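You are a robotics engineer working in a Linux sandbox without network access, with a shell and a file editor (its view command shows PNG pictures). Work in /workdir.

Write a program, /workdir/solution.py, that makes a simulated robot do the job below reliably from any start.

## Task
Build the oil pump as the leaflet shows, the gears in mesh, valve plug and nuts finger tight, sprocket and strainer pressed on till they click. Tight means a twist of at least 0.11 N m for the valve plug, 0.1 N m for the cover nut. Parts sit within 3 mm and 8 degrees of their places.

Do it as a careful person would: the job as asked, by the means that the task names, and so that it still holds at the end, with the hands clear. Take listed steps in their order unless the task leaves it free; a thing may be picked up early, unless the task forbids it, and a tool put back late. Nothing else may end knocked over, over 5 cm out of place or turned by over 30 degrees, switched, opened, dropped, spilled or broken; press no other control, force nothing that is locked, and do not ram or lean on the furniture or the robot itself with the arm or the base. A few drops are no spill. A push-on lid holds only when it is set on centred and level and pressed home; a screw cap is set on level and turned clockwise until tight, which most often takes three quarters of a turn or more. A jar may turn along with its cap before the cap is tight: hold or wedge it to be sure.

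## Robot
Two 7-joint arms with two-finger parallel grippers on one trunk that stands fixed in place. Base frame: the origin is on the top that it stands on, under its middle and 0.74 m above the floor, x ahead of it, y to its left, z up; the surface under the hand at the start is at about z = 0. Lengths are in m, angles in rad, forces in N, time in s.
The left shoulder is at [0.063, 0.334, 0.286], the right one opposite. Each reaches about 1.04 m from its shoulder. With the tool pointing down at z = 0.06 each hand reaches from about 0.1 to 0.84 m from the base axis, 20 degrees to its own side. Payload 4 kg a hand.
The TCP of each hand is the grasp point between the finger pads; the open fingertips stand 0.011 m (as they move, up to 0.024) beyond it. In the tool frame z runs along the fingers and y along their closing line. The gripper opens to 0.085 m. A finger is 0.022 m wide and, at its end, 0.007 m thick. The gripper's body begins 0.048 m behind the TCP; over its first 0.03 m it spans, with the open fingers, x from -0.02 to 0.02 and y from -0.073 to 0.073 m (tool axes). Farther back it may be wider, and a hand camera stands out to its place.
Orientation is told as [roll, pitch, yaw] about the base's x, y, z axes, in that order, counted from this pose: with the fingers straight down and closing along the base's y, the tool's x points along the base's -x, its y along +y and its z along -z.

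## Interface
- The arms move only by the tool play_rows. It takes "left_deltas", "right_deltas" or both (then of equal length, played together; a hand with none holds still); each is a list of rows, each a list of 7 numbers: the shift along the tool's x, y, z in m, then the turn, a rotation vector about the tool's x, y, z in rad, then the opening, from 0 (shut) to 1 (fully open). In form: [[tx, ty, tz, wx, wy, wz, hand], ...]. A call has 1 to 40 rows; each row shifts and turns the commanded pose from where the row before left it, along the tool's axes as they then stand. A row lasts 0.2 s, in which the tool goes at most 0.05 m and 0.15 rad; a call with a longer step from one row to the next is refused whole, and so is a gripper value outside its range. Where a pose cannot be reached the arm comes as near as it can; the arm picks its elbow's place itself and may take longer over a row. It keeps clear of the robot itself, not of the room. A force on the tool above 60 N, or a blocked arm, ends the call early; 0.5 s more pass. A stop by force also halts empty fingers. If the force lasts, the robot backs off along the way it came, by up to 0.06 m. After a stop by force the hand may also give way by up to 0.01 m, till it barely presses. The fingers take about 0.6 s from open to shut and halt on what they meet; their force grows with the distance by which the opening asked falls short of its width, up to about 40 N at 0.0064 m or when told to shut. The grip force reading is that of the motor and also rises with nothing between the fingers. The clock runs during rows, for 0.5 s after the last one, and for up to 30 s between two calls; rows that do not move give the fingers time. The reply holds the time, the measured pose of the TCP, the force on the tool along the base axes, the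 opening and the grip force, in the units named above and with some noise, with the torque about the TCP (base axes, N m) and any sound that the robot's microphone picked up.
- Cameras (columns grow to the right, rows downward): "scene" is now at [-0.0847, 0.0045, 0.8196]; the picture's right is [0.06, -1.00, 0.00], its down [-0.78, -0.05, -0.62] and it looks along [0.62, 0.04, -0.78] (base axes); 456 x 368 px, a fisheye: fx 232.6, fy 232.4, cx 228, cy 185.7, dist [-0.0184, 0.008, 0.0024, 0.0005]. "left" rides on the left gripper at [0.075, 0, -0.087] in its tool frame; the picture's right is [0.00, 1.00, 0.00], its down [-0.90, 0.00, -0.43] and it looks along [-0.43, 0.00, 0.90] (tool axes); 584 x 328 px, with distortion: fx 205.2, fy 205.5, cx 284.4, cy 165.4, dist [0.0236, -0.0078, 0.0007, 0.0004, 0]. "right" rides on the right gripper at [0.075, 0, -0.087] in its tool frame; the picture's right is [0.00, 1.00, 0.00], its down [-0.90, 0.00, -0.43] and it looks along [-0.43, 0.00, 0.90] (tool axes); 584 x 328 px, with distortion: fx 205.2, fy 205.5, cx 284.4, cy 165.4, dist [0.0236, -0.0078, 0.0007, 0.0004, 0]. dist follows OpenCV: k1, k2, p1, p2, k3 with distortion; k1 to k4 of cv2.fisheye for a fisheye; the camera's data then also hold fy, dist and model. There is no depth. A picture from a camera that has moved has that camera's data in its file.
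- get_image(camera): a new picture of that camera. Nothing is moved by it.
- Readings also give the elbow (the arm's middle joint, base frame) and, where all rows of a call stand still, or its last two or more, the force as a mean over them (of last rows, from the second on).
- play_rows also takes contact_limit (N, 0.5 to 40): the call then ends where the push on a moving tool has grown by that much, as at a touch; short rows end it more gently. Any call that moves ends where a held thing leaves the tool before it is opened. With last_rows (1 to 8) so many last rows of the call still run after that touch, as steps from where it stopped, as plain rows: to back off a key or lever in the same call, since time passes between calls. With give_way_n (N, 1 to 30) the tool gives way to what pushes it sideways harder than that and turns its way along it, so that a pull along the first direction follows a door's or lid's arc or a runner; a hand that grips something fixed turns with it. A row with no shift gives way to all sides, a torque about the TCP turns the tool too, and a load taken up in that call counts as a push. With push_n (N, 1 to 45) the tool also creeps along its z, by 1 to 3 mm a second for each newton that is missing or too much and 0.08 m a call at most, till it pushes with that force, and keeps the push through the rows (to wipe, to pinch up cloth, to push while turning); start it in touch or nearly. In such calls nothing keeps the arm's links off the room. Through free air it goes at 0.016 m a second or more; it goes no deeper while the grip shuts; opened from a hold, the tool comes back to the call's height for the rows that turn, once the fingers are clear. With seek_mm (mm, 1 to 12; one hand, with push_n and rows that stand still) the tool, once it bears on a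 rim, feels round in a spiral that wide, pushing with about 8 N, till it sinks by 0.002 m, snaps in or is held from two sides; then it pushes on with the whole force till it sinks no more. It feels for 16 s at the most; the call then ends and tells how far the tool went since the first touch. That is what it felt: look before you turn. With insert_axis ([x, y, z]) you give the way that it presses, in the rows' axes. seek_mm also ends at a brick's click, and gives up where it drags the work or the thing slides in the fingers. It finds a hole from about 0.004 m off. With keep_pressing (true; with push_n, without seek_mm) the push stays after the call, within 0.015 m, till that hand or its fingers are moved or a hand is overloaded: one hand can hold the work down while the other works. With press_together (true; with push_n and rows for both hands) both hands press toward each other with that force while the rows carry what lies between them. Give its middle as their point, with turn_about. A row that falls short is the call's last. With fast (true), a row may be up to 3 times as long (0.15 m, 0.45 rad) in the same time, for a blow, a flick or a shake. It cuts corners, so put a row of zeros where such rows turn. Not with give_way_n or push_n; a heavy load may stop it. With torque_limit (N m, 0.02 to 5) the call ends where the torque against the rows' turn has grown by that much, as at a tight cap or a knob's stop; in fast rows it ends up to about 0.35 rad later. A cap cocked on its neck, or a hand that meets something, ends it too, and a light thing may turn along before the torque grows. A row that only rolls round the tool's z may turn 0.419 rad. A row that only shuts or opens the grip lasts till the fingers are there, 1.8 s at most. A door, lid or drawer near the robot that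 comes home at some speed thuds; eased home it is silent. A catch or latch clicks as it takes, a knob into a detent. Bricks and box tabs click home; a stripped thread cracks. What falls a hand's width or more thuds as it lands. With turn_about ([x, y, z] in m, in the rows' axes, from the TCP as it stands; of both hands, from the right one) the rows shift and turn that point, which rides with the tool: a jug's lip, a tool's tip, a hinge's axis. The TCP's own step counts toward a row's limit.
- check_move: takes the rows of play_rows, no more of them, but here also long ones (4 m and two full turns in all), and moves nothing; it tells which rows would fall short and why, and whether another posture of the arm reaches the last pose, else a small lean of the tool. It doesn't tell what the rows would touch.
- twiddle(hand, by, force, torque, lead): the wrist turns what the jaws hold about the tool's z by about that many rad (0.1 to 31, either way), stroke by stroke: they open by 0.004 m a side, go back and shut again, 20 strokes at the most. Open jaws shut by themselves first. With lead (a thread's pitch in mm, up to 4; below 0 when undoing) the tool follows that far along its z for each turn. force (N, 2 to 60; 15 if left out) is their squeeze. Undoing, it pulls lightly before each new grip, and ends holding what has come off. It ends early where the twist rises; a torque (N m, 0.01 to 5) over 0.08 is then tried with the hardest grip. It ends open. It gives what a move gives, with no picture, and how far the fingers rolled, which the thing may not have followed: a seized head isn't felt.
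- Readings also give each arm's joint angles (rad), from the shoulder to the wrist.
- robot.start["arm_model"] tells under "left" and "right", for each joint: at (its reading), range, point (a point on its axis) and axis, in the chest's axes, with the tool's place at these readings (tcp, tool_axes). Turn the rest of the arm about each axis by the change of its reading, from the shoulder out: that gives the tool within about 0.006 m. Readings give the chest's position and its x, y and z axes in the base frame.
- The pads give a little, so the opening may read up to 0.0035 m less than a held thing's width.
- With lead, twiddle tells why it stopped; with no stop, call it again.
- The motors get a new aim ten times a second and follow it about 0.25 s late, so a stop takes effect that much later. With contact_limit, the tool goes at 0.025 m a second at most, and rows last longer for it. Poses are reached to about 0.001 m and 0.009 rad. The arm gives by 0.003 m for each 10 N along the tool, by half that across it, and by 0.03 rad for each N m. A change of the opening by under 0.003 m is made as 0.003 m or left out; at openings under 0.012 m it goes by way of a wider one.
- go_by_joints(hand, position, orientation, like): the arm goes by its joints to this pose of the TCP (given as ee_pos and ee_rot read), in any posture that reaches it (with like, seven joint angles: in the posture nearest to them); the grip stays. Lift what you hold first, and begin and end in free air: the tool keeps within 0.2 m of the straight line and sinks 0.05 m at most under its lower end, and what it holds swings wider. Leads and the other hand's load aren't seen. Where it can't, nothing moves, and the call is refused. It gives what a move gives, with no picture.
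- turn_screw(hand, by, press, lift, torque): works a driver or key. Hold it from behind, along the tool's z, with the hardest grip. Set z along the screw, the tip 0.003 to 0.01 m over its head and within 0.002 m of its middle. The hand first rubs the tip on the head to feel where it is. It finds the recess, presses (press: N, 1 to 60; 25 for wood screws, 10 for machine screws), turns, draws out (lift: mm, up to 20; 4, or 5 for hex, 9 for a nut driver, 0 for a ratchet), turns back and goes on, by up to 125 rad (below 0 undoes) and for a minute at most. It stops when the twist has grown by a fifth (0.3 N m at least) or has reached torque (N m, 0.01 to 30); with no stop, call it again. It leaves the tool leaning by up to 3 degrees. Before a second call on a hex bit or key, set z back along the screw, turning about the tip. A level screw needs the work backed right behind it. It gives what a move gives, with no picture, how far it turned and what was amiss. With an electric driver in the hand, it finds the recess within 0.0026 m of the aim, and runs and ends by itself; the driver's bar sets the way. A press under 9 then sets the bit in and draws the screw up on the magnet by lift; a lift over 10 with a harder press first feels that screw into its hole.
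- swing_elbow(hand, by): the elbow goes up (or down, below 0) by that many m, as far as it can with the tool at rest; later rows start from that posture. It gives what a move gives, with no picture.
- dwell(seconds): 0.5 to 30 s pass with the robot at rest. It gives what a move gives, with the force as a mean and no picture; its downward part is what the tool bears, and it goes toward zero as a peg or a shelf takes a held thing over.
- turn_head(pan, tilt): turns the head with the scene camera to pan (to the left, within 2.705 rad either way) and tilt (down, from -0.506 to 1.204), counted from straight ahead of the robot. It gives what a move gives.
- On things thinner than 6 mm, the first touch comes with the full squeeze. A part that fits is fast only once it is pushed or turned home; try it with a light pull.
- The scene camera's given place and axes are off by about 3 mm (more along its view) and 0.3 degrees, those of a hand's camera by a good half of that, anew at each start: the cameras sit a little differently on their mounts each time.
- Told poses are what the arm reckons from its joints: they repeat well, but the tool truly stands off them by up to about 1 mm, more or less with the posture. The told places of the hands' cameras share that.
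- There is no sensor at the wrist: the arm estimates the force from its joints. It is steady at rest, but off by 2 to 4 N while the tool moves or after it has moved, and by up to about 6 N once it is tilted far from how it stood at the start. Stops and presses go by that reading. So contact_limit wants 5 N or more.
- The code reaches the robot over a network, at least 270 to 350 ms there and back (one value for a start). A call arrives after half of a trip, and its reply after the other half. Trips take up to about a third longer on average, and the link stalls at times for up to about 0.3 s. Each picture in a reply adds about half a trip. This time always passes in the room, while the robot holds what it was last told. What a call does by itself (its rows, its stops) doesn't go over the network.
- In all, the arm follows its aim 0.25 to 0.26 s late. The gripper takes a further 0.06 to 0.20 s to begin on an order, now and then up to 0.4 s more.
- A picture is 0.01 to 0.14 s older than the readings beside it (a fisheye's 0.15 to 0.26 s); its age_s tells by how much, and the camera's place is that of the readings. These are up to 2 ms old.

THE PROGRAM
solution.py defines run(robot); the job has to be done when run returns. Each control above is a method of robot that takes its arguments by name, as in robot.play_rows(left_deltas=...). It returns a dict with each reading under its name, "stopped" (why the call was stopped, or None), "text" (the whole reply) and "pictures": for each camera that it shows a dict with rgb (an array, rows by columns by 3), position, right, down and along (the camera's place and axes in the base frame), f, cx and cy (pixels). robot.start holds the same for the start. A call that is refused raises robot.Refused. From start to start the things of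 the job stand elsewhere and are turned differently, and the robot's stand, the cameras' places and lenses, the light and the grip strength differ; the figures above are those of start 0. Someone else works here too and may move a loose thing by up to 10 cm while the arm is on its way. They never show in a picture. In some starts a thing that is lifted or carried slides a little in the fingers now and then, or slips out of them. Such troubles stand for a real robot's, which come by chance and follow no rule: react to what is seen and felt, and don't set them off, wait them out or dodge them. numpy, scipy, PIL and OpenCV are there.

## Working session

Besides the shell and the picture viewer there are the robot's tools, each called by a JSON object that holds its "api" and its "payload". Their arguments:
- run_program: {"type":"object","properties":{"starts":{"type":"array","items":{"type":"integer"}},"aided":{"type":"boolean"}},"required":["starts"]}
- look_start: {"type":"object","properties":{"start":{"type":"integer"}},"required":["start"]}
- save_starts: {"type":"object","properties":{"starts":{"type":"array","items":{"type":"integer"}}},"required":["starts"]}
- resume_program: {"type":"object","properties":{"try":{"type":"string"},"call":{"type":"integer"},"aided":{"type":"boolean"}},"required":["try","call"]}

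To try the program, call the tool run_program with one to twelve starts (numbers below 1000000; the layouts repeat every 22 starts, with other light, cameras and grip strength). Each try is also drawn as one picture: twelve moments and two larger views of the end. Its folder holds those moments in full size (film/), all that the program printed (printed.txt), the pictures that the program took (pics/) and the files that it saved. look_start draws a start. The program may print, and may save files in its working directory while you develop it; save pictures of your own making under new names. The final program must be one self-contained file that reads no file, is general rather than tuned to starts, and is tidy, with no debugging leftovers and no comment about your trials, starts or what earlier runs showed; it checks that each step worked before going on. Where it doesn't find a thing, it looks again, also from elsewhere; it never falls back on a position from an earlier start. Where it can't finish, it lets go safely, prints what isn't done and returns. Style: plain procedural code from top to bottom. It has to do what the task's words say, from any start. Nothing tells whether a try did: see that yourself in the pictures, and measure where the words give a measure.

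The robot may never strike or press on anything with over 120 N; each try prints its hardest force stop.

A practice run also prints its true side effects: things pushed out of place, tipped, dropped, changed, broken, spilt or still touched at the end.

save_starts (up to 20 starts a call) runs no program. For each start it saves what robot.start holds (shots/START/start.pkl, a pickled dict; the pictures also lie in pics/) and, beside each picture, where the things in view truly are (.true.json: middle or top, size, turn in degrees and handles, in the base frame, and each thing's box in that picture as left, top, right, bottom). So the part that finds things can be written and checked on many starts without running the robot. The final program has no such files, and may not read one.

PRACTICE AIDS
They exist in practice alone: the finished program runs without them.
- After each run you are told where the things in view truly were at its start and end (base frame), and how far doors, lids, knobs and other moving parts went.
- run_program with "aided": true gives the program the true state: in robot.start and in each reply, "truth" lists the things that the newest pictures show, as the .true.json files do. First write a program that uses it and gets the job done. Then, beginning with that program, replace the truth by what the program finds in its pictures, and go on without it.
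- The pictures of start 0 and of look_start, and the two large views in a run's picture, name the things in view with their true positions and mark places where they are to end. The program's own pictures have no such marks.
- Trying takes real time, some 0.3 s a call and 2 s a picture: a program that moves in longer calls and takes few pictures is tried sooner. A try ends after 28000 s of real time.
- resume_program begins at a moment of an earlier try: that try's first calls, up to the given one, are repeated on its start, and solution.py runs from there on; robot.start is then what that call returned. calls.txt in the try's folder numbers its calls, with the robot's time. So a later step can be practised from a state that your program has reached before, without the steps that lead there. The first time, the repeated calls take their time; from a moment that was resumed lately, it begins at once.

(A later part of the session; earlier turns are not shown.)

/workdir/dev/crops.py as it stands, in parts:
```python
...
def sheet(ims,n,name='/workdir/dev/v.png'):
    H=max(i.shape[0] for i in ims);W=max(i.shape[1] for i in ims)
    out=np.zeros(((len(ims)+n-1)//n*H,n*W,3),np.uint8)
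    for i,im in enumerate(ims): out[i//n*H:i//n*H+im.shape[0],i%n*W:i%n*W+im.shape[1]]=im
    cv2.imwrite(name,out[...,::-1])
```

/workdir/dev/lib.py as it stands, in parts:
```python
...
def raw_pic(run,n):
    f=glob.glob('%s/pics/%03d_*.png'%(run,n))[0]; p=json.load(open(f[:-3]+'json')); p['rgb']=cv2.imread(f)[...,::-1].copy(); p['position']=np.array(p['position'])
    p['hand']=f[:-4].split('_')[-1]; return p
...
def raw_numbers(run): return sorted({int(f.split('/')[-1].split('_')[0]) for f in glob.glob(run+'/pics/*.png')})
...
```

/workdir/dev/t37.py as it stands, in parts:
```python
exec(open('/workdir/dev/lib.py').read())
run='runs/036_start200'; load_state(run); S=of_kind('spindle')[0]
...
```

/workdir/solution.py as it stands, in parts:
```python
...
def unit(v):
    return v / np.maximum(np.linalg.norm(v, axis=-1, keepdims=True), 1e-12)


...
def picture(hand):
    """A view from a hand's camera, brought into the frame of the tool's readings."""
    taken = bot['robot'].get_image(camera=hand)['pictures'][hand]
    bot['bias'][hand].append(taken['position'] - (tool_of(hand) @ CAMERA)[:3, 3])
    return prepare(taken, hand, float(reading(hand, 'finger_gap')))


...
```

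{"api": "run_program", "payload": {"starts": [211,212,213,214,215,216,217,218,219,220,221]}}

```text
start 211: the program ran to its end; ended at 2068 s after 677 calls; force stops 0; side effects: none; picture: runs/037_start211/film.png
truly, at the start (base frame, m): idler gear middle [0.173, 0.1, 0.012], turned -113.0 degrees; drive gear middle [0.185, -0.162, 0.037], turned 12.0 degrees; relief piston middle [0.399, -0.438, 0.012], turned -166.0 degrees; red gasket middle [0.368, 0.093, 0.017], turned -61.0 degrees; pump cover middle [0.437, -0.225, 0.011], turned -97.0 degrees; cover nut middle [0.464, -0.432, 0.005], turned -58.0 degrees; cover nut middle [0.506, -0.463, 0.005], turned 98.0 degrees; cover nut middle [0.468, -0.373, 0.005], turned -120.0 degrees; pickup strainer middle [0.167, -0.057, 0.016], turned 74.0 degrees; leaflet middle [0.615, -0.213, 0.133], turned -94.0 degrees; gasket rest middle [0.368, 0.093, 0.008], turned -61.0 degrees; cover rest middle [0.379, -0.377, 0.008], turned -90.0 degrees; valve block middle [0.244, -0.425, 0.012], turned -92.0 degrees; gear block middle [0.257, 0.103, 0.008], turned -90.0 degrees
truly, at the end (base frame, m): pump cover middle [0.287, -0.163, 0.064], turned -90.0 degrees; cover nut middle [0.258, -0.124, 0.068], turned 172.0 degrees; cover nut middle [0.258, -0.2, 0.068], turned 109.0 degrees; cover nut middle [0.316, -0.124, 0.068], turned 8.0 degrees; drive sprocket middle [0.287, -0.147, 0.084], turned 148.0 degrees; pickup strainer middle [0.287, -0.07, 0.057], turned 122.0 degrees
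The spindle is in place.
The idler gear is in place.
The drive gear is in place.
The piston is in place.
The spring is in place.
The plug is in place.
The gasket is in place.
The cover is in place.
The nut is in place.
Trying again: the nut slipped out of the fingers.
The nut is in place.
The nut is in place.
The nut is in place.
The sprocket is in place.
Trying again: the strainer slipped out of the fingers.
The strainer is in place.

start 212: the program ran to its end; ended at 1811 s after 555 calls; force stops 0; side effects: none; picture: runs/037_start212/film.png
truly, at the start (base frame, m): idler gear middle [0.322, -0.071, 0.022], turned 97.0 degrees; drive gear middle [0.149, -0.128, 0.037], turned 142.0 degrees; relief piston middle [0.43, -0.142, 0.012], turned -2.0 degrees; relief spring middle [0.468, -0.192, 0.012], turned 165.0 degrees; red gasket middle [0.398, 0.037, 0.017], turned -109.0 degrees; pump cover middle [0.404, -0.46, 0.02], turned -40.0 degrees; valve plug middle [0.388, -0.286, 0.011], turned -106.0 degrees; cover nut middle [0.495, -0.359, 0.005], turned -76.0 degrees; cover nut middle [0.419, -0.206, 0.005], turned -139.0 degrees; drive sprocket middle [0.181, -0.365, 0.01], turned 71.0 degrees; pickup strainer middle [0.401, 0.186, 0.016], turned -25.0 degrees; leaflet middle [0.603, -0.117, 0.133], turned -94.0 degrees; cover rest middle [0.369, -0.379, 0.008], turned -101.0 degrees; gasket rest middle [0.398, 0.037, 0.008], turned -109.0 degrees; valve block middle [0.262, -0.427, 0.012], turned -90.0 degrees; gear block middle [0.257, 0.103, 0.008], turned -90.0 degrees
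truly, at the end (base frame, m): pump cover middle [0.287, -0.162, 0.064], turned -90.0 degrees; valve plug middle [0.287, -0.244, 0.069], turned -121.0 degrees; cover nut middle [0.258, -0.2, 0.068], turned -10.0 degrees; cover nut middle [0.316, -0.2, 0.068], turned -69.0 degrees; cover nut middle [0.316, -0.124, 0.068], turned -161.0 degrees; cover nut middle [0.258, -0.124, 0.068], turned 37.0 degrees; drive sprocket middle [0.287, -0.147, 0.084], turned 38.0 degrees; pickup strainer middle [0.287, -0.07, 0.057], turned 0.0 degrees
The spindle is in place.
The idler gear is in place.
The drive gear is in place.
The piston is in place.
The spring is in place.
The plug is in place.
The gasket is in place.
The cover is in place.
The nut is in place.
The nut is in place.
The nut is in place.
The nut is in place.
The sprocket is in place.
The strainer is in place.

start 213: the program ran to its end; ended at 2280 s after 813 calls; force stops 0; side effects: none; picture: runs/037_start213/film.png
truly, at the start (base frame, m): idler gear middle [0.176, 0.06, 0.022], turned -7.0 degrees; drive gear middle [0.344, 0.255, 0.037], turned 51.0 degrees; red gasket middle [0.291, 0.132, 0.017], turned -92.0 degrees; pump cover middle [0.351, -0.111, 0.011], turned -86.0 degrees; valve plug middle [-0.001, -0.395, 0.011], turned 11.0 degrees; drive sprocket middle [0.301, -0.254, 0.018], turned 128.0 degrees; pickup strainer middle [0.001, 0.142, 0.016], turned 150.0 degrees; leaflet middle [0.518, -0.076, 0.133], turned -88.0 degrees; gasket rest middle [0.291, 0.132, 0.008], turned -92.0 degrees; cover rest middle [0.336, -0.242, 0.008], turned -64.0 degrees
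truly, at the end (base frame, m): drive gear middle [0.187, -0.046, 0.054], turned 36.0 degrees; red gasket middle [0.187, -0.063, 0.053], turned -90.0 degrees; pump cover middle [0.187, -0.063, 0.064], turned -90.0 degrees; valve plug middle [0.187, -0.144, 0.069], turned 105.0 degrees; cover nut middle [0.216, -0.024, 0.068], turned -6.0 degrees; cover nut middle [0.158, -0.024, 0.068], turned 129.0 degrees; cover nut middle [0.216, -0.1, 0.068], turned 37.0 degrees; drive sprocket middle [0.187, -0.046, 0.084], turned -120.0 degrees; pickup strainer middle [0.187, 0.03, 0.057], turned -93.0 degrees
The spindle is in place.
The idler gear is in place.
The drive gear is in place.
The piston is in place.
The spring is in place.
Trying again: the plug is no longer where it was seen.
Trying again: the plug isn't where it was.
The plug is in place.
The gasket is in place.
The cover is in place.
The nut is in place.
The nut is in place.
Trying again: the nut slipped out of the fingers.
The nut is in place.
The nut is in place.
The sprocket is in place.
The strainer is in place.

start 214: the program ran to its end; ended at 2108 s after 721 calls; force stops 0; side effects: none; picture: runs/037_start214/film.png
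truly, at the start (base frame, m): idler gear middle [0.301, 0.244, 0.012], turned 0.0 degrees; drive gear middle [0.171, 0.004, 0.037], turned 28.0 degrees; relief piston middle [0.425, -0.192, 0.012], turned -33.0 degrees; red gasket middle [0.423, 0.071, 0.017], turned -106.0 degrees; pump cover middle [0.496, -0.438, 0.011], turned -123.0 degrees; cover nut middle [0.253, -0.268, 0.016], turned 90.0 degrees; cover nut middle [0.206, -0.377, 0.007], turned -89.0 degrees; cover nut middle [0.293, -0.279, 0.015], turned 159.0 degrees; drive sprocket middle [0.436, -0.244, 0.01], turned 94.0 degrees; pickup strainer middle [0.431, -0.098, 0.016], turned 154.0 degrees; valve block middle [0.252, -0.475, 0.012], turned -95.0 degrees; leaflet middle [0.606, -0.127, 0.133], turned -87.0 degrees; cover rest middle [0.424, -0.36, 0.008], turned -78.0 degrees; gasket rest middle [0.423, 0.071, 0.008], turned -106.0 degrees; gear block middle [0.257, 0.103, 0.008], turned -90.0 degrees
truly, at the end (base frame, m): pump cover middle [0.287, -0.162, 0.064], turned -90.0 degrees; cover nut middle [0.316, -0.124, 0.068], turned 141.0 degrees; cover nut middle [0.258, -0.2, 0.068], turned -129.0 degrees; cover nut middle [0.258, -0.124, 0.068], turned -25.0 degrees; drive sprocket middle [0.287, -0.146, 0.084], turned 75.0 degrees; pickup strainer middle [0.287, -0.07, 0.057], turned 9.0 degrees
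The spindle is in place.
Trying again: the idler gear slipped out of the fingers.
The idler gear is in place.
The drive gear is in place.
The piston is in place.
Trying again: the spring slipped out of the fingers.
The spring is in place.
The plug is in place.
The gasket is in place.
The cover is in place.
The nut is in place.
The nut is in place.
The nut is in place.
The nut is in place.
The sprocket is in place.
The strainer is in place.

start 215: the program ran to its end; ended at 2086 s after 719 calls; force stops 0; side effects: none; picture: runs/037_start215/film.png
truly, at the start (base frame, m): idler gear middle [0.206, -0.134, 0.012], turned 179.0 degrees; drive gear middle [0.143, -0.021, 0.037], turned -118.0 degrees; red gasket middle [0.377, 0.059, 0.017], turned -111.0 degrees; pump cover middle [0.448, -0.095, 0.011], turned -47.0 degrees; cover nut middle [0.298, -0.354, 0.017], turned 11.0 degrees; cover nut middle [0.493, -0.452, 0.005], turned 7.0 degrees; cover nut middle [0.405, -0.446, 0.005], turned -75.0 degrees; cover nut middle [0.407, -0.269, 0.005], turned -96.0 degrees; drive sprocket middle [0.314, -0.579, 0.01], turned -121.0 degrees; pickup strainer middle [0.148, 0.231, 0.016], turned 152.0 degrees; leaflet middle [0.628, -0.179, 0.133], turned -92.0 degrees; gasket rest middle [0.377, 0.059, 0.008], turned -111.0 degrees; valve block middle [0.27, -0.424, 0.012], turned -90.0 degrees; cover rest middle [0.379, -0.377, 0.008], turned -90.0 degrees; gear block middle [0.257, 0.103, 0.008], turned -90.0 degrees
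truly, at the end (base frame, m): pump cover middle [0.287, -0.162, 0.064], turned -90.0 degrees; cover nut middle [0.258, -0.2, 0.068], turned -128.0 degrees; cover nut middle [0.316, -0.124, 0.068], turned 141.0 degrees; cover nut middle [0.258, -0.124, 0.068], turned -129.0 degrees; drive sprocket middle [0.287, -0.146, 0.084], turned -52.0 degrees; pickup strainer middle [0.287, -0.07, 0.057], turned -45.0 degrees
The spindle is in place.
The idler gear is in place.
The drive gear is in place.
The piston is in place.
The spring is in place.
Trying again: the plug is no longer where it was seen.
Trying again: the plug isn't where it was.
Trying again: the plug has slid in the fingers.
Trying again: the plug slipped out of the fingers.
The plug is in place.
The gasket is in place.
Trying again: the cover slipped out of the fingers.
The cover is in place.
The nut is in place.
The nut is in place.
The nut is in place.
The nut is in place.
The sprocket is in place.
The strainer is in place.

start 216: the program ran to its end; ended at 1868 s after 595 calls; force stops 0; side effects: none; picture: runs/037_start216/film.png
truly, at the start (base frame, m): idler gear middle [0.4, -0.143, 0.012], turned 50.0 degrees; drive gear middle [0.434, -0.048, 0.037], turned 87.0 degrees; relief piston middle [0.399, -0.462, 0.012], turned -63.0 degrees; relief spring middle [0.287, -0.55, 0.012], turned -116.0 degrees; red gasket middle [0.423, 0.039, 0.017], turned -89.0 degrees; pump cover middle [0.408, -0.269, 0.027], turned 52.0 degrees; valve plug middle [0.384, -0.55, 0.011], turned 121.0 degrees; cover nut middle [0.288, -0.519, 0.017], turned -14.0 degrees; cover nut middle [0.343, -0.407, 0.005], turned 64.0 degrees; pickup strainer middle [0.4, 0.134, 0.016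], turned -175.0 degrees; leaflet middle [0.617, -0.21, 0.133], turned -93.0 degrees; gasket rest middle [0.423, 0.039, 0.008], turned -89.0 degrees; valve block middle [0.262, -0.427, 0.012], turned -90.0 degrees; cover rest middle [0.44, -0.268, 0.008], turned -126.0 degrees; gear block middle [0.257, 0.103, 0.008], turned -90.0 degrees
truly, at the end (base frame, m): red gasket middle [0.287, -0.162, 0.053], turned -91.0 degrees; pump cover middle [0.287, -0.163, 0.064], turned -90.0 degrees; cover nut middle [0.258, -0.2, 0.068], turned -128.0 degrees; cover nut middle [0.258, -0.124, 0.068], turned -7.0 degrees; cover nut middle [0.316, -0.124, 0.068], turned 170.0 degrees; drive sprocket middle [0.287, -0.147, 0.084], turned -60.0 degrees; pickup strainer middle [0.287, -0.07, 0.057], turned -15.0 degrees
The spindle is in place.
The idler gear is in place.
The drive gear is in place.
The piston is in place.
The spring is in place.
The plug is in place.
The gasket is in place.
The cover is in place.
The nut is in place.
The nut is in place.
The nut is in place.
The nut is in place.
The sprocket is in place.
The strainer is in place.

start 217: the program ran to its end; ended at 2000 s after 658 calls; force stops 0; side effects: none; picture: runs/037_start217/film.png
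truly, at the start (base frame, m): idler gear middle [0.451, -0.035, 0.012], turned 134.0 degrees; drive gear middle [0.34, 0.162, 0.037], turned -138.0 degrees; relief piston middle [0.385, -0.07, 0.012], turned 121.0 degrees; relief spring middle [0.439, -0.096, 0.012], turned 22.0 degrees; red gasket middle [0.358, 0.023, 0.017], turned -97.0 degrees; pump cover middle [0.451, -0.451, 0.021], turned -1.0 degrees; valve plug middle [0.423, -0.28, 0.011], turned 137.0 degrees; cover nut middle [0.296, -0.538, 0.005], turned -21.0 degrees; cover nut middle [0.398, -0.226, 0.005], turned 158.0 degrees; pickup strainer middle [0.131, 0.006, 0.016], turned -55.0 degrees; leaflet middle [0.617, -0.151, 0.133], turned -94.0 degrees; cover rest middle [0.442, -0.398, 0.008], turned -84.0 degrees; gasket rest middle [0.358, 0.023, 0.008], turned -97.0 degrees; valve block middle [0.202, -0.449, 0.012], turned -94.0 degrees; gear block middle [0.257, 0.103, 0.008], turned -90.0 degrees
truly, at the end (base frame, m): red gasket middle [0.286, -0.162, 0.053], turned -90.0 degrees; pump cover middle [0.287, -0.162, 0.064], turned -90.0 degrees; drive sprocket middle [0.287, -0.146, 0.084], turned 128.0 degrees; pickup strainer middle [0.287, -0.07, 0.057], turned -16.0 degrees
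The spindle is in place.
The idler gear is in place.
The drive gear is in place.
Trying again: the piston is no longer where it was seen.
Trying again: the piston isn't where it was.
The piston is in place.
The spring is in place.
The plug is in place.
The gasket is in place.
The cover is in place.
The nut is in place.
The nut is in place.
The nut is in place.
The nut is in place.
The sprocket is in place.
The strainer is in place.

start 218: the program ran to its end; ended at 1859 s after 578 calls; force stops 0; side effects: none; picture: runs/037_start218/film.png
truly, at the start (base frame, m): idler gear middle [0.474, 0.048, 0.03], turned -146.0 degrees; drive gear middle [0.208, -0.195, 0.037], turned 105.0 degrees; relief piston middle [0.365, -0.319, 0.012], turned -28.0 degrees; relief spring middle [0.287, -0.294, 0.012], turned 140.0 degrees; red gasket middle [0.44, 0.033, 0.017], turned -126.0 degrees; pump cover middle [0.464, -0.155, 0.011], turned 74.0 degrees; valve plug middle [0.288, -0.486, 0.011], turned 52.0 degrees; cover nut middle [0.188, -0.404, 0.017], turned -41.0 degrees; cover nut middle [0.408, -0.28, 0.005], turned -176.0 degrees; cover nut middle [0.382, -0.193, 0.005], turned 175.0 degrees; drive sprocket middle [0.413, -0.459, 0.015], turned 126.0 degrees; pickup strainer middle [0.144, -0.116, 0.017], turned 14.0 degrees; cover rest middle [0.426, -0.407, 0.008], turned -101.0 degrees; gasket rest middle [0.44, 0.033, 0.008], turned -126.0 degrees; leaflet middle [0.631, -0.162, 0.133], turned -90.0 degrees; gear block middle [0.257, 0.103, 0.008], turned -90.0 degrees
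truly, at the end (base frame, m): red gasket middle [0.287, -0.161, 0.053], turned 90.0 degrees; pump cover middle [0.287, -0.162, 0.064], turned -91.0 degrees; cover nut middle [0.316, -0.124, 0.068], turned 114.0 degrees; cover nut middle [0.258, -0.2, 0.068], turned -127.0 degrees; cover nut middle [0.258, -0.124, 0.068], turned 24.0 degrees; drive sprocket middle [0.287, -0.147, 0.084], turned -95.0 degrees; pickup strainer middle [0.287, -0.07, 0.057], turned 153.0 degrees
The spindle is in place.
The idler gear is in place.
The drive gear is in place.
The piston is in place.
The spring is in place.
The plug is in place.
The gasket is in place.
The cover is in place.
Trying again: the nut slipped out of the fingers.
The nut is in place.
The nut is in place.
The nut is in place.
The nut is in place.
The sprocket is in place.
The strainer is in place.

start 219: the program ran to its end; ended at 1870 s after 632 calls; force stops 0; side effects: none; picture: runs/037_start219/film.png
truly, at the start (base frame, m): idler spindle middle [0.423, -0.043, 0.023], turned -66.0 degrees; idler gear middle [0.233, 0.014, 0.028], turned 15.0 degrees; drive gear middle [0.353, 0.221, 0.037], turned 27.0 degrees; relief piston middle [0.422, -0.096, 0.012], turned 165.0 degrees; red gasket middle [0.356, 0.108, 0.017], turned -86.0 degrees; pump cover middle [0.436, -0.353, 0.024], turned -158.0 degrees; valve plug middle [0.449, -0.245, 0.011], turned 138.0 degrees; cover nut middle [0.388, -0.485, 0.005], turned -10.0 degrees; cover nut middle [0.314, -0.271, 0.015], turned 127.0 degrees; pickup strainer middle [0.091, 0.125, 0.016], turned -151.0 degrees; cover rest middle [0.377, -0.378, 0.008], turned -102.0 degrees; leaflet middle [0.621, -0.143, 0.133], turned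 -88.0 degrees; valve block middle [0.262, -0.427, 0.012], turned -90.0 degrees; gasket rest middle [0.356, 0.108, 0.008], turned -86.0 degrees; gear block middle [0.259, 0.11, 0.008], turned -90.0 degrees
truly, at the end (base frame, m): pump cover middle [0.287, -0.162, 0.064], turned -90.0 degrees; cover nut middle [0.316, -0.124, 0.068], turned -125.0 degrees; cover nut middle [0.258, -0.124, 0.068], turned -157.0 degrees; cover nut middle [0.258, -0.2, 0.068], turned -129.0 degrees; drive sprocket middle [0.287, -0.147, 0.084], turned -41.0 degrees; pickup strainer middle [0.287, -0.07, 0.057], turned 154.0 degrees
The spindle is in place.
The idler gear is in place.
The drive gear is in place.
The piston is in place.
The spring is in place.
The plug is in place.
The gasket is in place.
The cover is in place.
The nut is in place.
The nut is in place.
The nut is in place.
The nut is in place.
The sprocket is in place.
The strainer is in place.

start 220: the program ran to its end; ended at 2265 s after 753 calls; force stops 0; side effects: none; picture: runs/037_start220/film.png
truly, at the start (base frame, m): idler spindle middle [0.46, -0.141, 0.023], turned -27.0 degrees; idler gear middle [0.213, -0.214, 0.018], turned -143.0 degrees; drive gear middle [0.33, 0.155, 0.037], turned -58.0 degrees; relief spring middle [0.308, -0.083, 0.022], turned -104.0 degrees; red gasket middle [0.372, 0.053, 0.017], turned -90.0 degrees; pump cover middle [0.4, -0.314, 0.026], turned -160.0 degrees; valve plug middle [0.34, -0.464, 0.011], turned -31.0 degrees; cover nut middle [0.442, -0.213, 0.005], turned 97.0 degrees; cover nut middle [0.311, -0.28, 0.015], turned -165.0 degrees; drive sprocket middle [0.23, -0.313, 0.019], turned -107.0 degrees; pickup strainer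 middle [0.373, 0.248, 0.016], turned -12.0 degrees; leaflet middle [0.616, -0.167, 0.133], turned -90.0 degrees; gasket rest middle [0.372, 0.053, 0.008], turned -90.0 degrees; valve block middle [0.257, -0.423, 0.012], turned -85.0 degrees; cover rest middle [0.379, -0.361, 0.008], turned -57.0 degrees; gear block middle [0.257, 0.103, 0.008], turned -90.0 degrees
truly, at the end (base frame, m): red gasket middle [0.287, -0.163, 0.053], turned -90.0 degrees; pump cover middle [0.287, -0.162, 0.064], turned -90.0 degrees; valve plug middle [0.287, -0.244, 0.069], turned 15.0 degrees; cover nut middle [0.316, -0.2, 0.068], turned -128.0 degrees; cover nut middle [0.258, -0.2, 0.068], turned -68.0 degrees; cover nut middle [0.316, -0.124, 0.068], turned -6.0 degrees; cover nut middle [0.258, -0.124, 0.068], turned -8.0 degrees; drive sprocket middle [0.287, -0.146, 0.084], turned -83.0 degrees; pickup strainer middle [0.287, -0.07, 0.057], turned -6.0 degrees
The spindle is in place.
The idler gear is in place.
Trying again: the drive gear slipped out of the fingers.
The drive gear is in place.
The piston is in place.
Trying again: the fingers met something beside the spring.
Trying again: the fingers met something beside the spring.
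The spring is in place.
The plug is in place.
The gasket is in place.
The cover is in place.
Trying again: the nut slipped out of the fingers.
The nut is in place.
The nut is in place.
The nut is in place.
Trying again: the nut slipped out of the fingers.
The nut is in place.
The sprocket is in place.
The strainer is in place.

start 221: the program ran to its end; ended at 1924 s after 613 calls; force stops 0; side effects: none; picture: runs/037_start221/film.png
truly, at the start (base frame, m): idler spindle middle [0.332, 0.274, 0.023], turned 4.0 degrees; drive gear middle [0.405, 0.302, 0.037], turned 11.0 degrees; relief spring middle [0.267, -0.058, 0.012], turned -153.0 degrees; red gasket middle [0.309, 0.414, 0.017], turned -74.0 degrees; pump cover middle [0.34, 0.186, 0.016], turned 97.0 degrees; valve plug middle [0.438, 0.0, 0.011], turned -95.0 degrees; cover nut middle [0.41, 0.117, 0.005], turned 162.0 degrees; cover nut middle [0.271, -0.12, 0.005], turned -16.0 degrees; drive sprocket middle [0.106, 0.033, 0.01], turned 35.0 degrees; pickup strainer middle [0.445, 0.504, 0.016], turned -128.0 degrees; cover rest middle [0.329, -0.027, 0.008], turned -90.0 degrees; leaflet middle [0.573, 0.153, 0.133], turned -93.0 degrees; gasket rest middle [0.309, 0.414, 0.008], turned -74.0 degrees; valve block middle [0.195, -0.083, 0.012], turned -90.0 degrees; gear block middle [0.207, 0.453, 0.008], turned -90.0 degrees
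truly, at the end (base frame, m): pump cover middle [0.237, 0.188, 0.064], turned -90.0 degrees; valve plug middle [0.237, 0.106, 0.069], turned -120.0 degrees; cover nut middle [0.208, 0.15, 0.068], turned 110.0 degrees; cover nut middle [0.208, 0.226, 0.068], turned 52.0 degrees; cover nut middle [0.266, 0.226, 0.068], turned -158.0 degrees; cover nut middle [0.266, 0.15, 0.068], turned -142.0 degrees; drive sprocket middle [0.237, 0.203, 0.084], turned 60.0 degrees; pickup strainer middle [0.237, 0.28, 0.057], turned -148.0 degrees
The spindle is in place.
The idler gear is in place.
The drive gear is in place.
The piston is in place.
The spring is in place.
The plug is in place.
The gasket is in place.
The cover is in place.
The nut is in place.
The nut is in place.
The nut is in place.
The nut is in place.
The sprocket is in place.
The strainer is in place.
```

```bash
cd /workdir; md5sum solution.py; cat > dev/verify.py <<'E'
# crops of the pump at telling moments of final-build runs: verify.py runs...
exec(open('/workdir/dev/lib.py').read())
PUMP={1:(0.237,0.188),2:(0.187,0.138),7:(0.237,-0.112),12:(0.237,-0.112),15:(0.187,-0.062)}
def crop(p,at,half,px=200):
    R=np.array([p['right'],p['down'],p['along']]); l=R@(at-p['position']); c=np.array([p['cx'],p['cy']])+p['f']*l[:2]/l[2]; w=p['f']*half/l[2]; s=px/2/w
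    im=cv2.warpAffine(p['rgb'],np.float32([[s,0,px/2-s*c[0]],[0,s,px/2-s*c[1]]]),(px,px),flags=cv2.INTER_CUBIC)
    return (255*(im/255.)**0.7).astype(np.uint8)
def where(p,at):
    R=np.array([p['right'],p['down'],p['along']]); l=R@(at-p['position']); return np.array([p['cx'],p['cy']])+p['f']*l[:2]/max(l[2],1e-3),l[2]
ims=[]
for run in sys.argv[1:]:
    n=int(run.split('start')[1]); x,y=PUMP.get(n%22,(0.287,-0.162))
    calls=[l.split()[3] for l in open(run+'/calls.txt')]; N=raw_numbers(run)[1:]
    gi=[k for k,c in enumerate(calls) if c=='get_image']; assert len(gi)==len(N),(len(gi),len(N))
    P=[raw_pic(run,m) for m in N]; tw=[k for k,c in enumerate(calls) if c=='twiddle']
    first=sum(k<tw[0] for k in gi)
    valve=np.array([x,y-0.082,0.06]); mid=np.array([x,y,0.055])
    down=[i for i in range(first) if P[i]['hand']!='scene' and np.linalg.norm((P[i]['position']-valve)[:2])<0.006 and P[i]['position'][2]<0.24]
    def best(rng,at):
        def worth(i):
            uv,d=where(P[i],at); ok=60<uv[0]<524 and 40<uv[1]<185
            return ok*(unit(P[i]['position']-at)[2]+0.05/d)
        return max(rng,key=worth)
    row=[crop(P[i],valve,0.018) for i in (down[0],down[-1])]
    row.append(crop(P[best(range(down[0]-1,first+3),mid)],mid,0.05))
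    row.append(crop(P[best(range(first,first+3),valve)],valve,0.03))
    last=range(len(P)-3,len(P)); lt=sum(k<tw[-1] for k in gi)
    row.append(crop(P[best(range(lt,lt+3),mid)],mid,0.07))
    row.append(crop(P[best(last,mid)],mid+[0,0.01,0],0.125))
    cv2.putText(row[0],'%d (%d)'%(n,len(down)),(4,16),0,0.6,(255,255,0),2); ims+=row
sheet(ims,6)
E
python3 dev/verify.py runs/037_start21[1-6]; cp dev/v.png dev/v1.png; python3 dev/verify.py runs/037_start21[7-9] runs/037_start22[01]; cp dev/v.png dev/v2.png
```

```text
2a276f734247fdef84fec352972408fb  solution.pyTraceback (most recent call last):
  File "/workdir/dev/verify.py", line 24, in <module>
    row=[crop(P[i],valve,0.018) for i in (down[0],down[-1])]
                                          ~~~~^^^
IndexError: list index out of range
```

View /workdir/dev/v1.png

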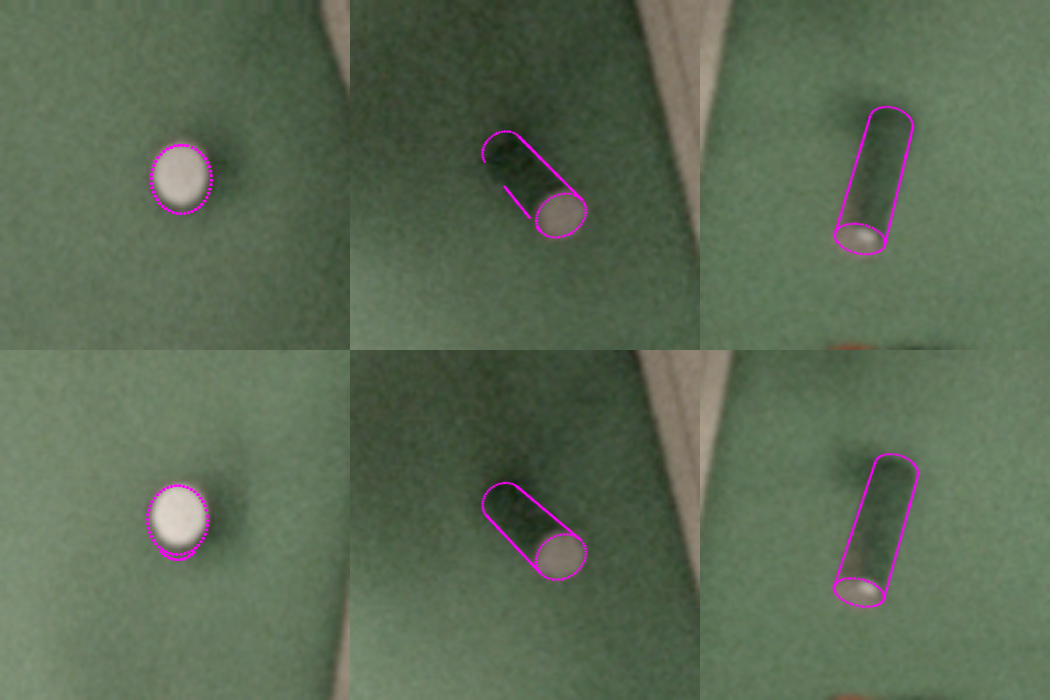

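View /workdir/dev/v2.png

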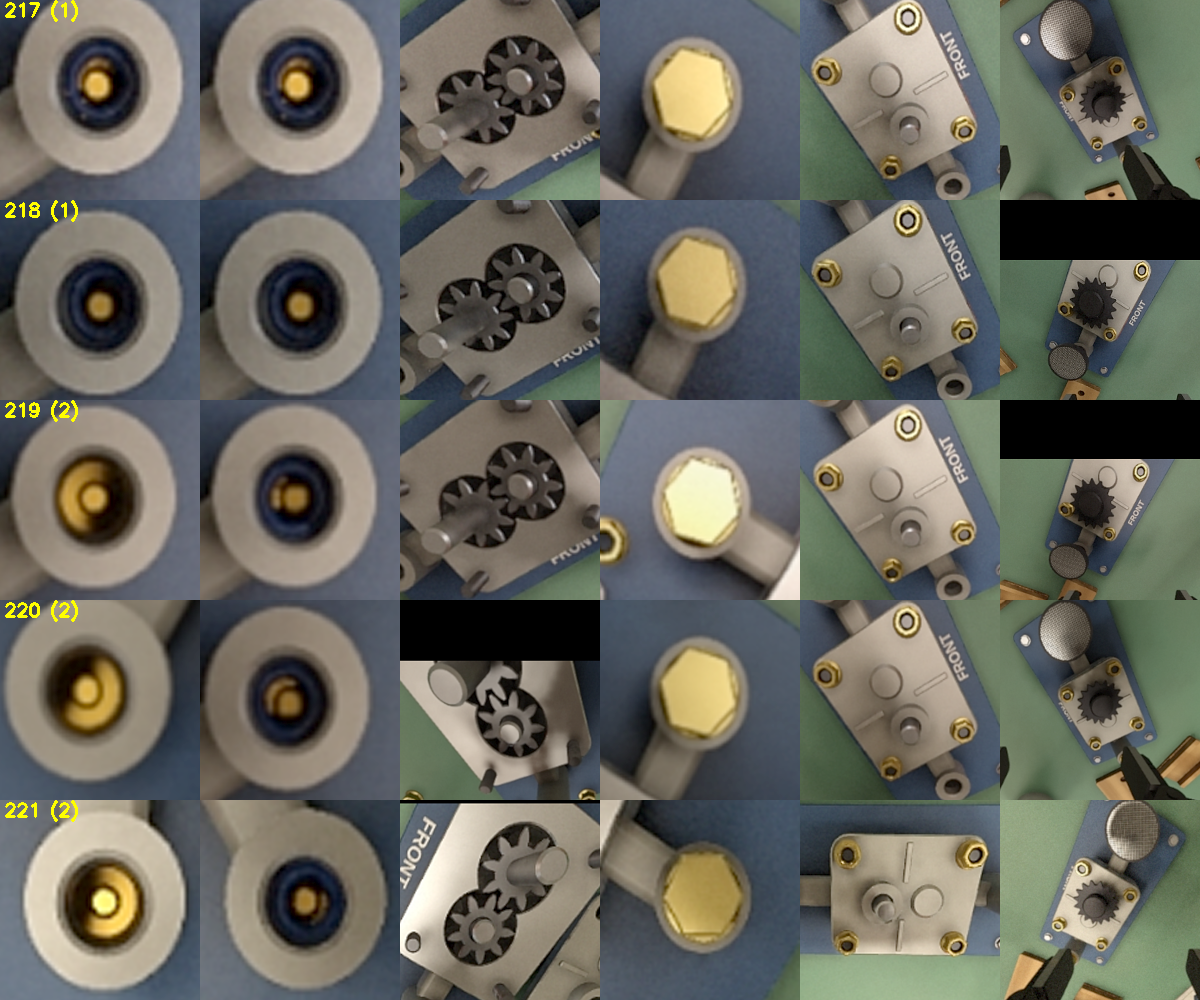

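```bash
cd /workdir && md5sum solution.py && cat dev/verify.py && ls runs | tail -15
```

```text
2a276f734247fdef84fec352972408fb  solution.py
# crops of the pump at telling moments of final-build runs: verify.py runs...
exec(open('/workdir/dev/lib.py').read())
PUMP={1:(0.237,0.188),2:(0.187,0.138),7:(0.237,-0.112),12:(0.237,-0.112),15:(0.187,-0.062)}
def crop(p,at,half,px=200):
    R=np.array([p['right'],p['down'],p['along']]); l=R@(at-p['position']); c=np.array([p['cx'],p['cy']])+p['f']*l[:2]/l[2]; w=p['f']*half/l[2]; s=px/2/w
    im=cv2.warpAffine(p['rgb'],np.float32([[s,0,px/2-s*c[0]],[0,s,px/2-s*c[1]]]),(px,px),flags=cv2.INTER_CUBIC)
    return (255*(im/255.)**0.7).astype(np.uint8)
def where(p,at):
    R=np.array([p['right'],p['down'],p['along']]); l=R@(at-p['position']); return np.array([p['cx'],p['cy']])+p['f']*l[:2]/max(l[2],1e-3),l[2]
ims=[]
for run in sys.argv[1:]:
    n=int(run.split('start')[1]); x,y=PUMP.get(n%22,(0.287,-0.162))
    calls=[l.split()[3] for l in open(run+'/calls.txt')]; N=raw_numbers(run)[1:]
    gi=[k for k,c in enumerate(calls) if c=='get_image']; assert len(gi)==len(N),(len(gi),len(N))
    P=[raw_pic(run,m) for m in N]; tw=[k for k,c in enumerate(calls) if c=='twiddle']
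    first=sum(k<tw[0] for k in gi)
    valve=np.array([x,y-0.082,0.06]); mid=np.array([x,y,0.055])
    down=[i for i in range(first) if P[i]['hand']!='scene' and np.linalg.norm((P[i]['position']-valve)[:2])<0.006 and P[i]['position'][2]<0.24]
    def best(rng,at):
        def worth(i):
            uv,d=where(P[i],at); ok=60<uv[0]<524 and 40<uv[1]<185
            return ok*(unit(P[i]['position']-at)[2]+0.05/d)
        return max(rng,key=worth)
    row=[crop(P[i],valve,0.018) for i in (down[0],down[-1])]
    row.append(crop(P[best(range(down[0]-1,first+3),mid)],mid,0.05))
    row.append(crop(P[best(range(first,first+3),valve)],valve,0.03))
    last=range(len(P)-3,len(P)); lt=sum(k<tw[-1] for k in gi)
    row.append(crop(P[best(range(lt,lt+3),mid)],mid,0.07))
    row.append(crop(P[best(last,mid)],mid+[0,0.01,0],0.125))
    cv2.putText(row[0],'%d (%d)'%(n,len(down)),(4,16),0,0.6,(255,255,0),2); ims+=row
sheet(ims,6)
036_start201
036_start202
036_start207
036_start208
037_start211
037_start212
037_start213
037_start214
037_start215
037_start216
037_start217
037_start218
037_start219
037_start220
037_start221
```

```bash
cd /workdir && sed -i 's/\[:2\])<0.006 and/[:2])<0.014 and/' dev/verify.py && for n in 211 212 213 214 215 216; do python3 dev/verify.py runs/037_start$n 2>&1 | tail -1; done; python3 dev/verify.py runs/037_start21[1-6]; ls -la dev/v.png
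```

```text
-rw-r--r-- 1 agent agent 1920612 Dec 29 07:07 dev/v.png
```

View /workdir/dev/v.png

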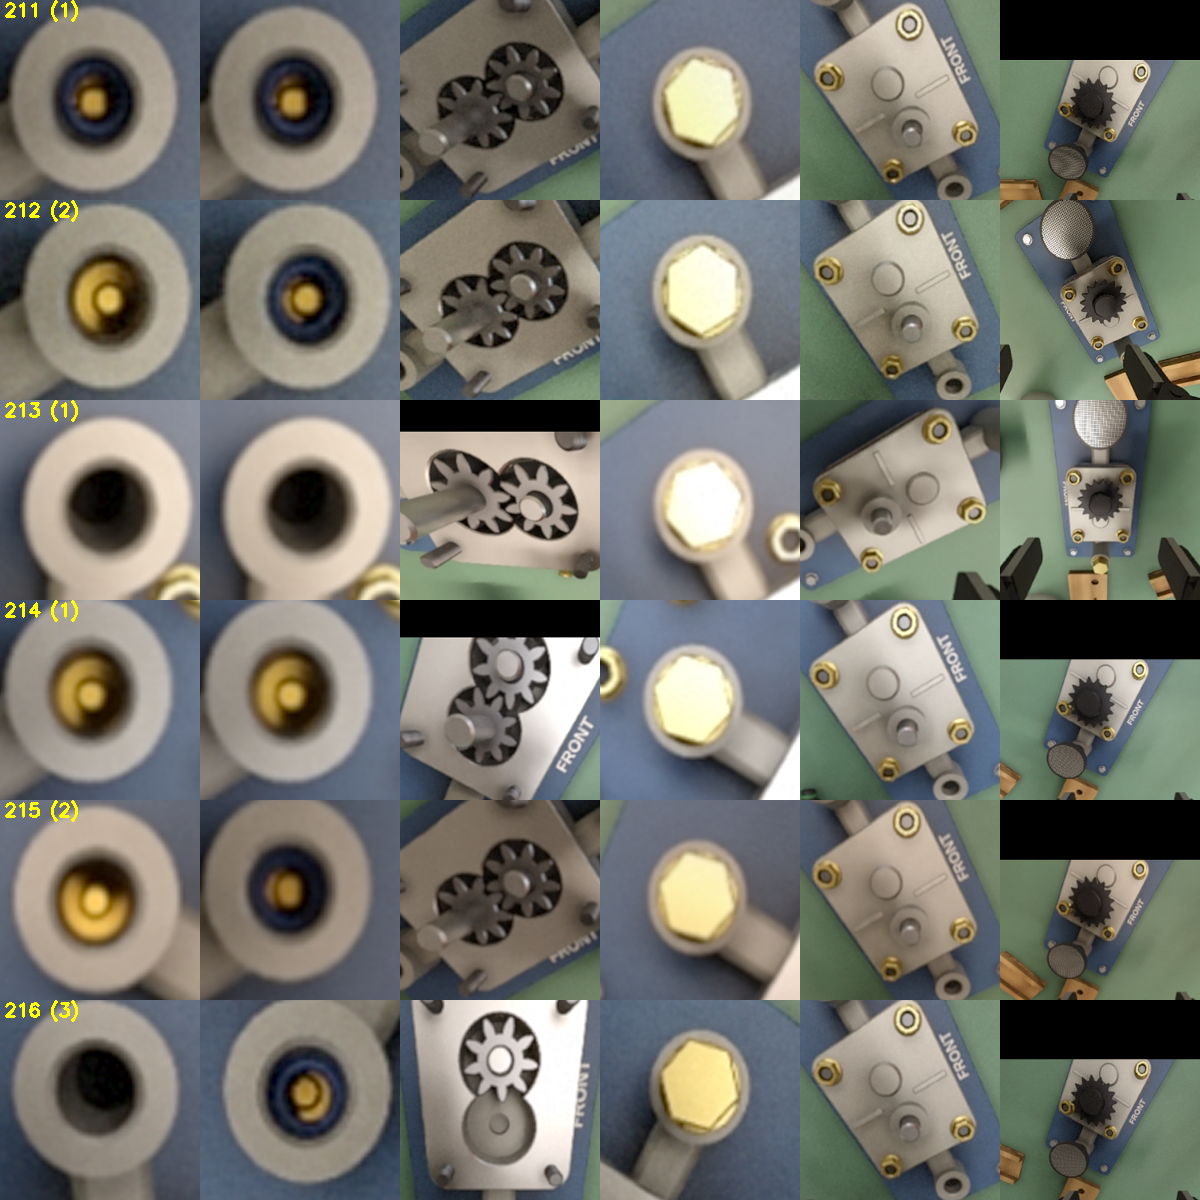

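```bash
cd /workdir && md5sum solution.py && for n in 213 214 216; do echo == $n; cat runs/037_start$n/printed.txt; ls runs/037_start$n | head -20; done; cat dev/lib.py | head -80
```

```text
2a276f734247fdef84fec352972408fb  solution.py
== 213
The spindle is in place.
The idler gear is in place.
The drive gear is in place.
The piston is in place.
The spring is in place.
Trying again: the plug is no longer where it was seen.
Trying again: the plug isn't where it was.
The plug is in place.
The gasket is in place.
The cover is in place.
The nut is in place.
The nut is in place.
Trying again: the nut slipped out of the fingers.
The nut is in place.
The nut is in place.
The sprocket is in place.
The strainer is in place.
calls.txt
film
film.png
pics
printed.txt
solution.py
== 214
The spindle is in place.
Trying again: the idler gear slipped out of the fingers.
The idler gear is in place.
The drive gear is in place.
The piston is in place.
Trying again: the spring slipped out of the fingers.
The spring is in place.
The plug is in place.
The gasket is in place.
The cover is in place.
The nut is in place.
The nut is in place.
The nut is in place.
The nut is in place.
The sprocket is in place.
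The strainer is in place.
calls.txt
film
film.png
pics
printed.txt
solution.py
== 216
The spindle is in place.
The idler gear is in place.
The drive gear is in place.
The piston is in place.
The spring is in place.
The plug is in place.
The gasket is in place.
The cover is in place.
The nut is in place.
The nut is in place.
The nut is in place.
The nut is in place.
The sprocket is in place.
The strainer is in place.
calls.txt
film
film.png
pics
printed.txt
solution.py
import glob,pickle,sys,time,json
sys.path.insert(0,'/workdir/dev')
for _f in sorted(glob.glob('/workdir/src/*.py')): exec(compile(open(_f).read(),_f,'exec'))
np.set_printoptions(precision=4,suppress=True,linewidth=180)
exec(open('/workdir/dev/draw.py').read())
RUNS=sorted(glob.glob('/workdir/runs/011_*'))+['/workdir/runs/010_start15']
bot['mount']={h:np.zeros(6) for h in HANDS}
def tool_from(r,h): return shift(r[h+'_ee_pos'])@turned(Rotation.from_euler('xyz',r[h+'_ee_rot']).as_rotvec())@DOWNWARD
bot['bias']={h:[np.zeros(3)] for h in HANDS}; bot['doubted']=[]
CAMS,PUMPS=pickle.load(open('/workdir/dev/cams.pkl','rb'))
def dataset(run):
    P=pickle.load(open(run+'/pics.pkl','rb')); bot['mount']={h:CAMS[run,h].copy() for h in HANDS}; V=[]
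    for p in P:
        if p['hand']=='scene': continue
        v=prepare(p,p['hand'],p['read'][p['hand']+'_finger_gap']); v['tag']=p['tag']; V.append(v)
    R,t=PUMPS[RUNS.index(run)]; T=shift(t); T[:3,:3]=R
    return V,truths(P),T,P
def load_state(run,n=0):
    S=pickle.load(open('%s/state_%d.pkl'%(run,n),'rb')); things[:]=S['things']; bench.update(S['bench']); bot.update(S['bot']); return S
def load_view(run,n):
    p=pickle.load(open('%s/pk/%04d.pkl'%(run,n),'rb')); p['rgb']=cv2.imdecode(p['rgb'],1); h=p['hand']
    v=prepare(p,h,p['read'][h+'_finger_gap']); v['truth']=p['truth']; v['read']=p['read']; return v
def pics_of(run): return sorted(int(f[-8:-4]) for f in glob.glob(run+'/pk/*.pkl'))
def pz(T): return '(%.1f %.1f %.1f t%.1f y%.1f)' % (*(T[:3, 3] * 1e3), np.degrees(tilt_of(T)), np.degrees(np.arctan2(T[1, 0] - T[0, 1], T[0, 0] + T[1, 1])) if T[2,2]>-0.5 else np.degrees(np.arctan2(T[1, 1], T[0, 1])) - 90)

def raw_pic(run,n):
    f=glob.glob('%s/pics/%03d_*.png'%(run,n))[0]; p=json.load(open(f[:-3]+'json')); p['rgb']=cv2.imread(f)[...,::-1].copy(); p['position']=np.array(p['position'])
    p['hand']=f[:-4].split('_')[-1]; return p
def raw_view(run,n,gap=0.085):
    p=raw_pic(run,n); v=prepare(p,p['hand'],gap); v['n']=n; return v
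def raw_numbers(run): return sorted({int(f.split('/')[-1].split('_')[0]) for f in glob.glob(run+'/pics/*.png')})
def fresh_things():
    bot['mat']=np.float32([85,112,84]); bot['mount']={h:np.zeros(6) for h in HANDS}; bot['doubted']=[]
    things[:] = [dict(kind='column', pose=shift(foot), fixed=True) for foot in ([0, 0, 0], [0.06, 0.332, 0], [0.06, -0.332, 0])]
    for kind in ['pump', 'leaflet', 'gear block', 'valve block', 'rest', 'rest'] + [step[0] for step in STEPS]:
        things.append(dict(kind=kind, pose=None, fixed=kind in ('pump', 'leaflet'), fast=False, doubts=0, visits=0))
```

```bash
cd /workdir && wc -l solution.py && grep -n "^def " solution.py | tail -70
```

```text
2071 solution.py
1041:def glide(hand, goal, pace=0.025, **options):
1046:def rise(hand, height, **options):
1050:def set_gap(hand, gap):
1059:def joint_path(start, goal):
1063:def by_joints(hand, goal, like=UNBENT, halvings=3):
1083:def lowest(hand, tool):
1091:def path_room(hand, tools):
1100:def route_room(hand, stops, like):
1111:def home_of(hand):
1116:def follow_route(hand, goal, like=UNBENT):
1137:def park(hand):
1145:def travel(hand, goal, then=None):
1169:def scene_toward(pan):
1175:def find_bench(scene):
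1186:def sweep_line():
1191:def sweep(ahead):
1204:def circle_pump(pump):
1217:def settle_pump(pump, views):
1232:def survey():
1252:def look(place, hand=None, distance=0.095, stands=STANDS, leans=(0, 0.5, -0.5)):
1288:def inspect(place, hand=None, distance=0.095, target=None):
1308:def loose(kind):
1312:def is_doubtful(thing):
1327:def searches(kind):
1349:def confirm(thing):
1361:def hunt(kind):
1404:def grip_styles(kind, leans):
1418:def end_styles(kind):
1427:def pick_options(thing, style, points):
1441:def release_room(tools, width, points):
1445:def plan_direct(thing, goals):
1470:def free_spots(thing):
1488:def raising_price(thing, poses, points):
1496:def plan_set_down(hand, thing, in_hand, width, places, on_side):
1519:def plan_shift(thing, ignored=None):
1544:def plan_drag(thing):
1569:def neighbours_of(thing):
1577:def load_on(thing):
1588:def grasp(thing, plan, views):
1626:def note_grip(thing, view):
1640:def slide_in(thing, views):
1660:def has_slid(thing, view):
1671:def let_go(hand, thing):
1679:def set_down(hand):
1697:def nearest_loose(kind, place):
1701:def close_look(thing, hand):
1711:def drag(thing, plan):
1723:def move_aside(thing, views=None, depth=0):
1742:def fetch(kind, goals):
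1782:def seats_for(kind, place):
1791:def aim(hand, seats, entry, stop):
1810:def height_over(hand, thing, seat):
1814:def pushing(hand, force):
1820:def feel_in(hand, thing, seat):
1831:def insert(hand, seats, entry, enough, stop):
1852:def screw_tight(hand, thing, seat):
1870:def hold_by_flats(thing):
1884:def screw_off(hand, thing):
1897:def heard_click():
1901:def press_home(hand, thing):
1913:def press_on(point, force):
1931:def shows_in_valve(thing, hand):
1947:def height_in_pump(thing, seat, hand):
1966:def sits_on(thing, seat, reach):
1974:def see_home(thing, seat, hand, reach):
1997:def fit_part(kind, place, entry, enough, stop):
2021:def free_hands():
2030:def keep_trying(step, tries, *arguments):
2041:def withdraw():
2048:def run(robot):
```

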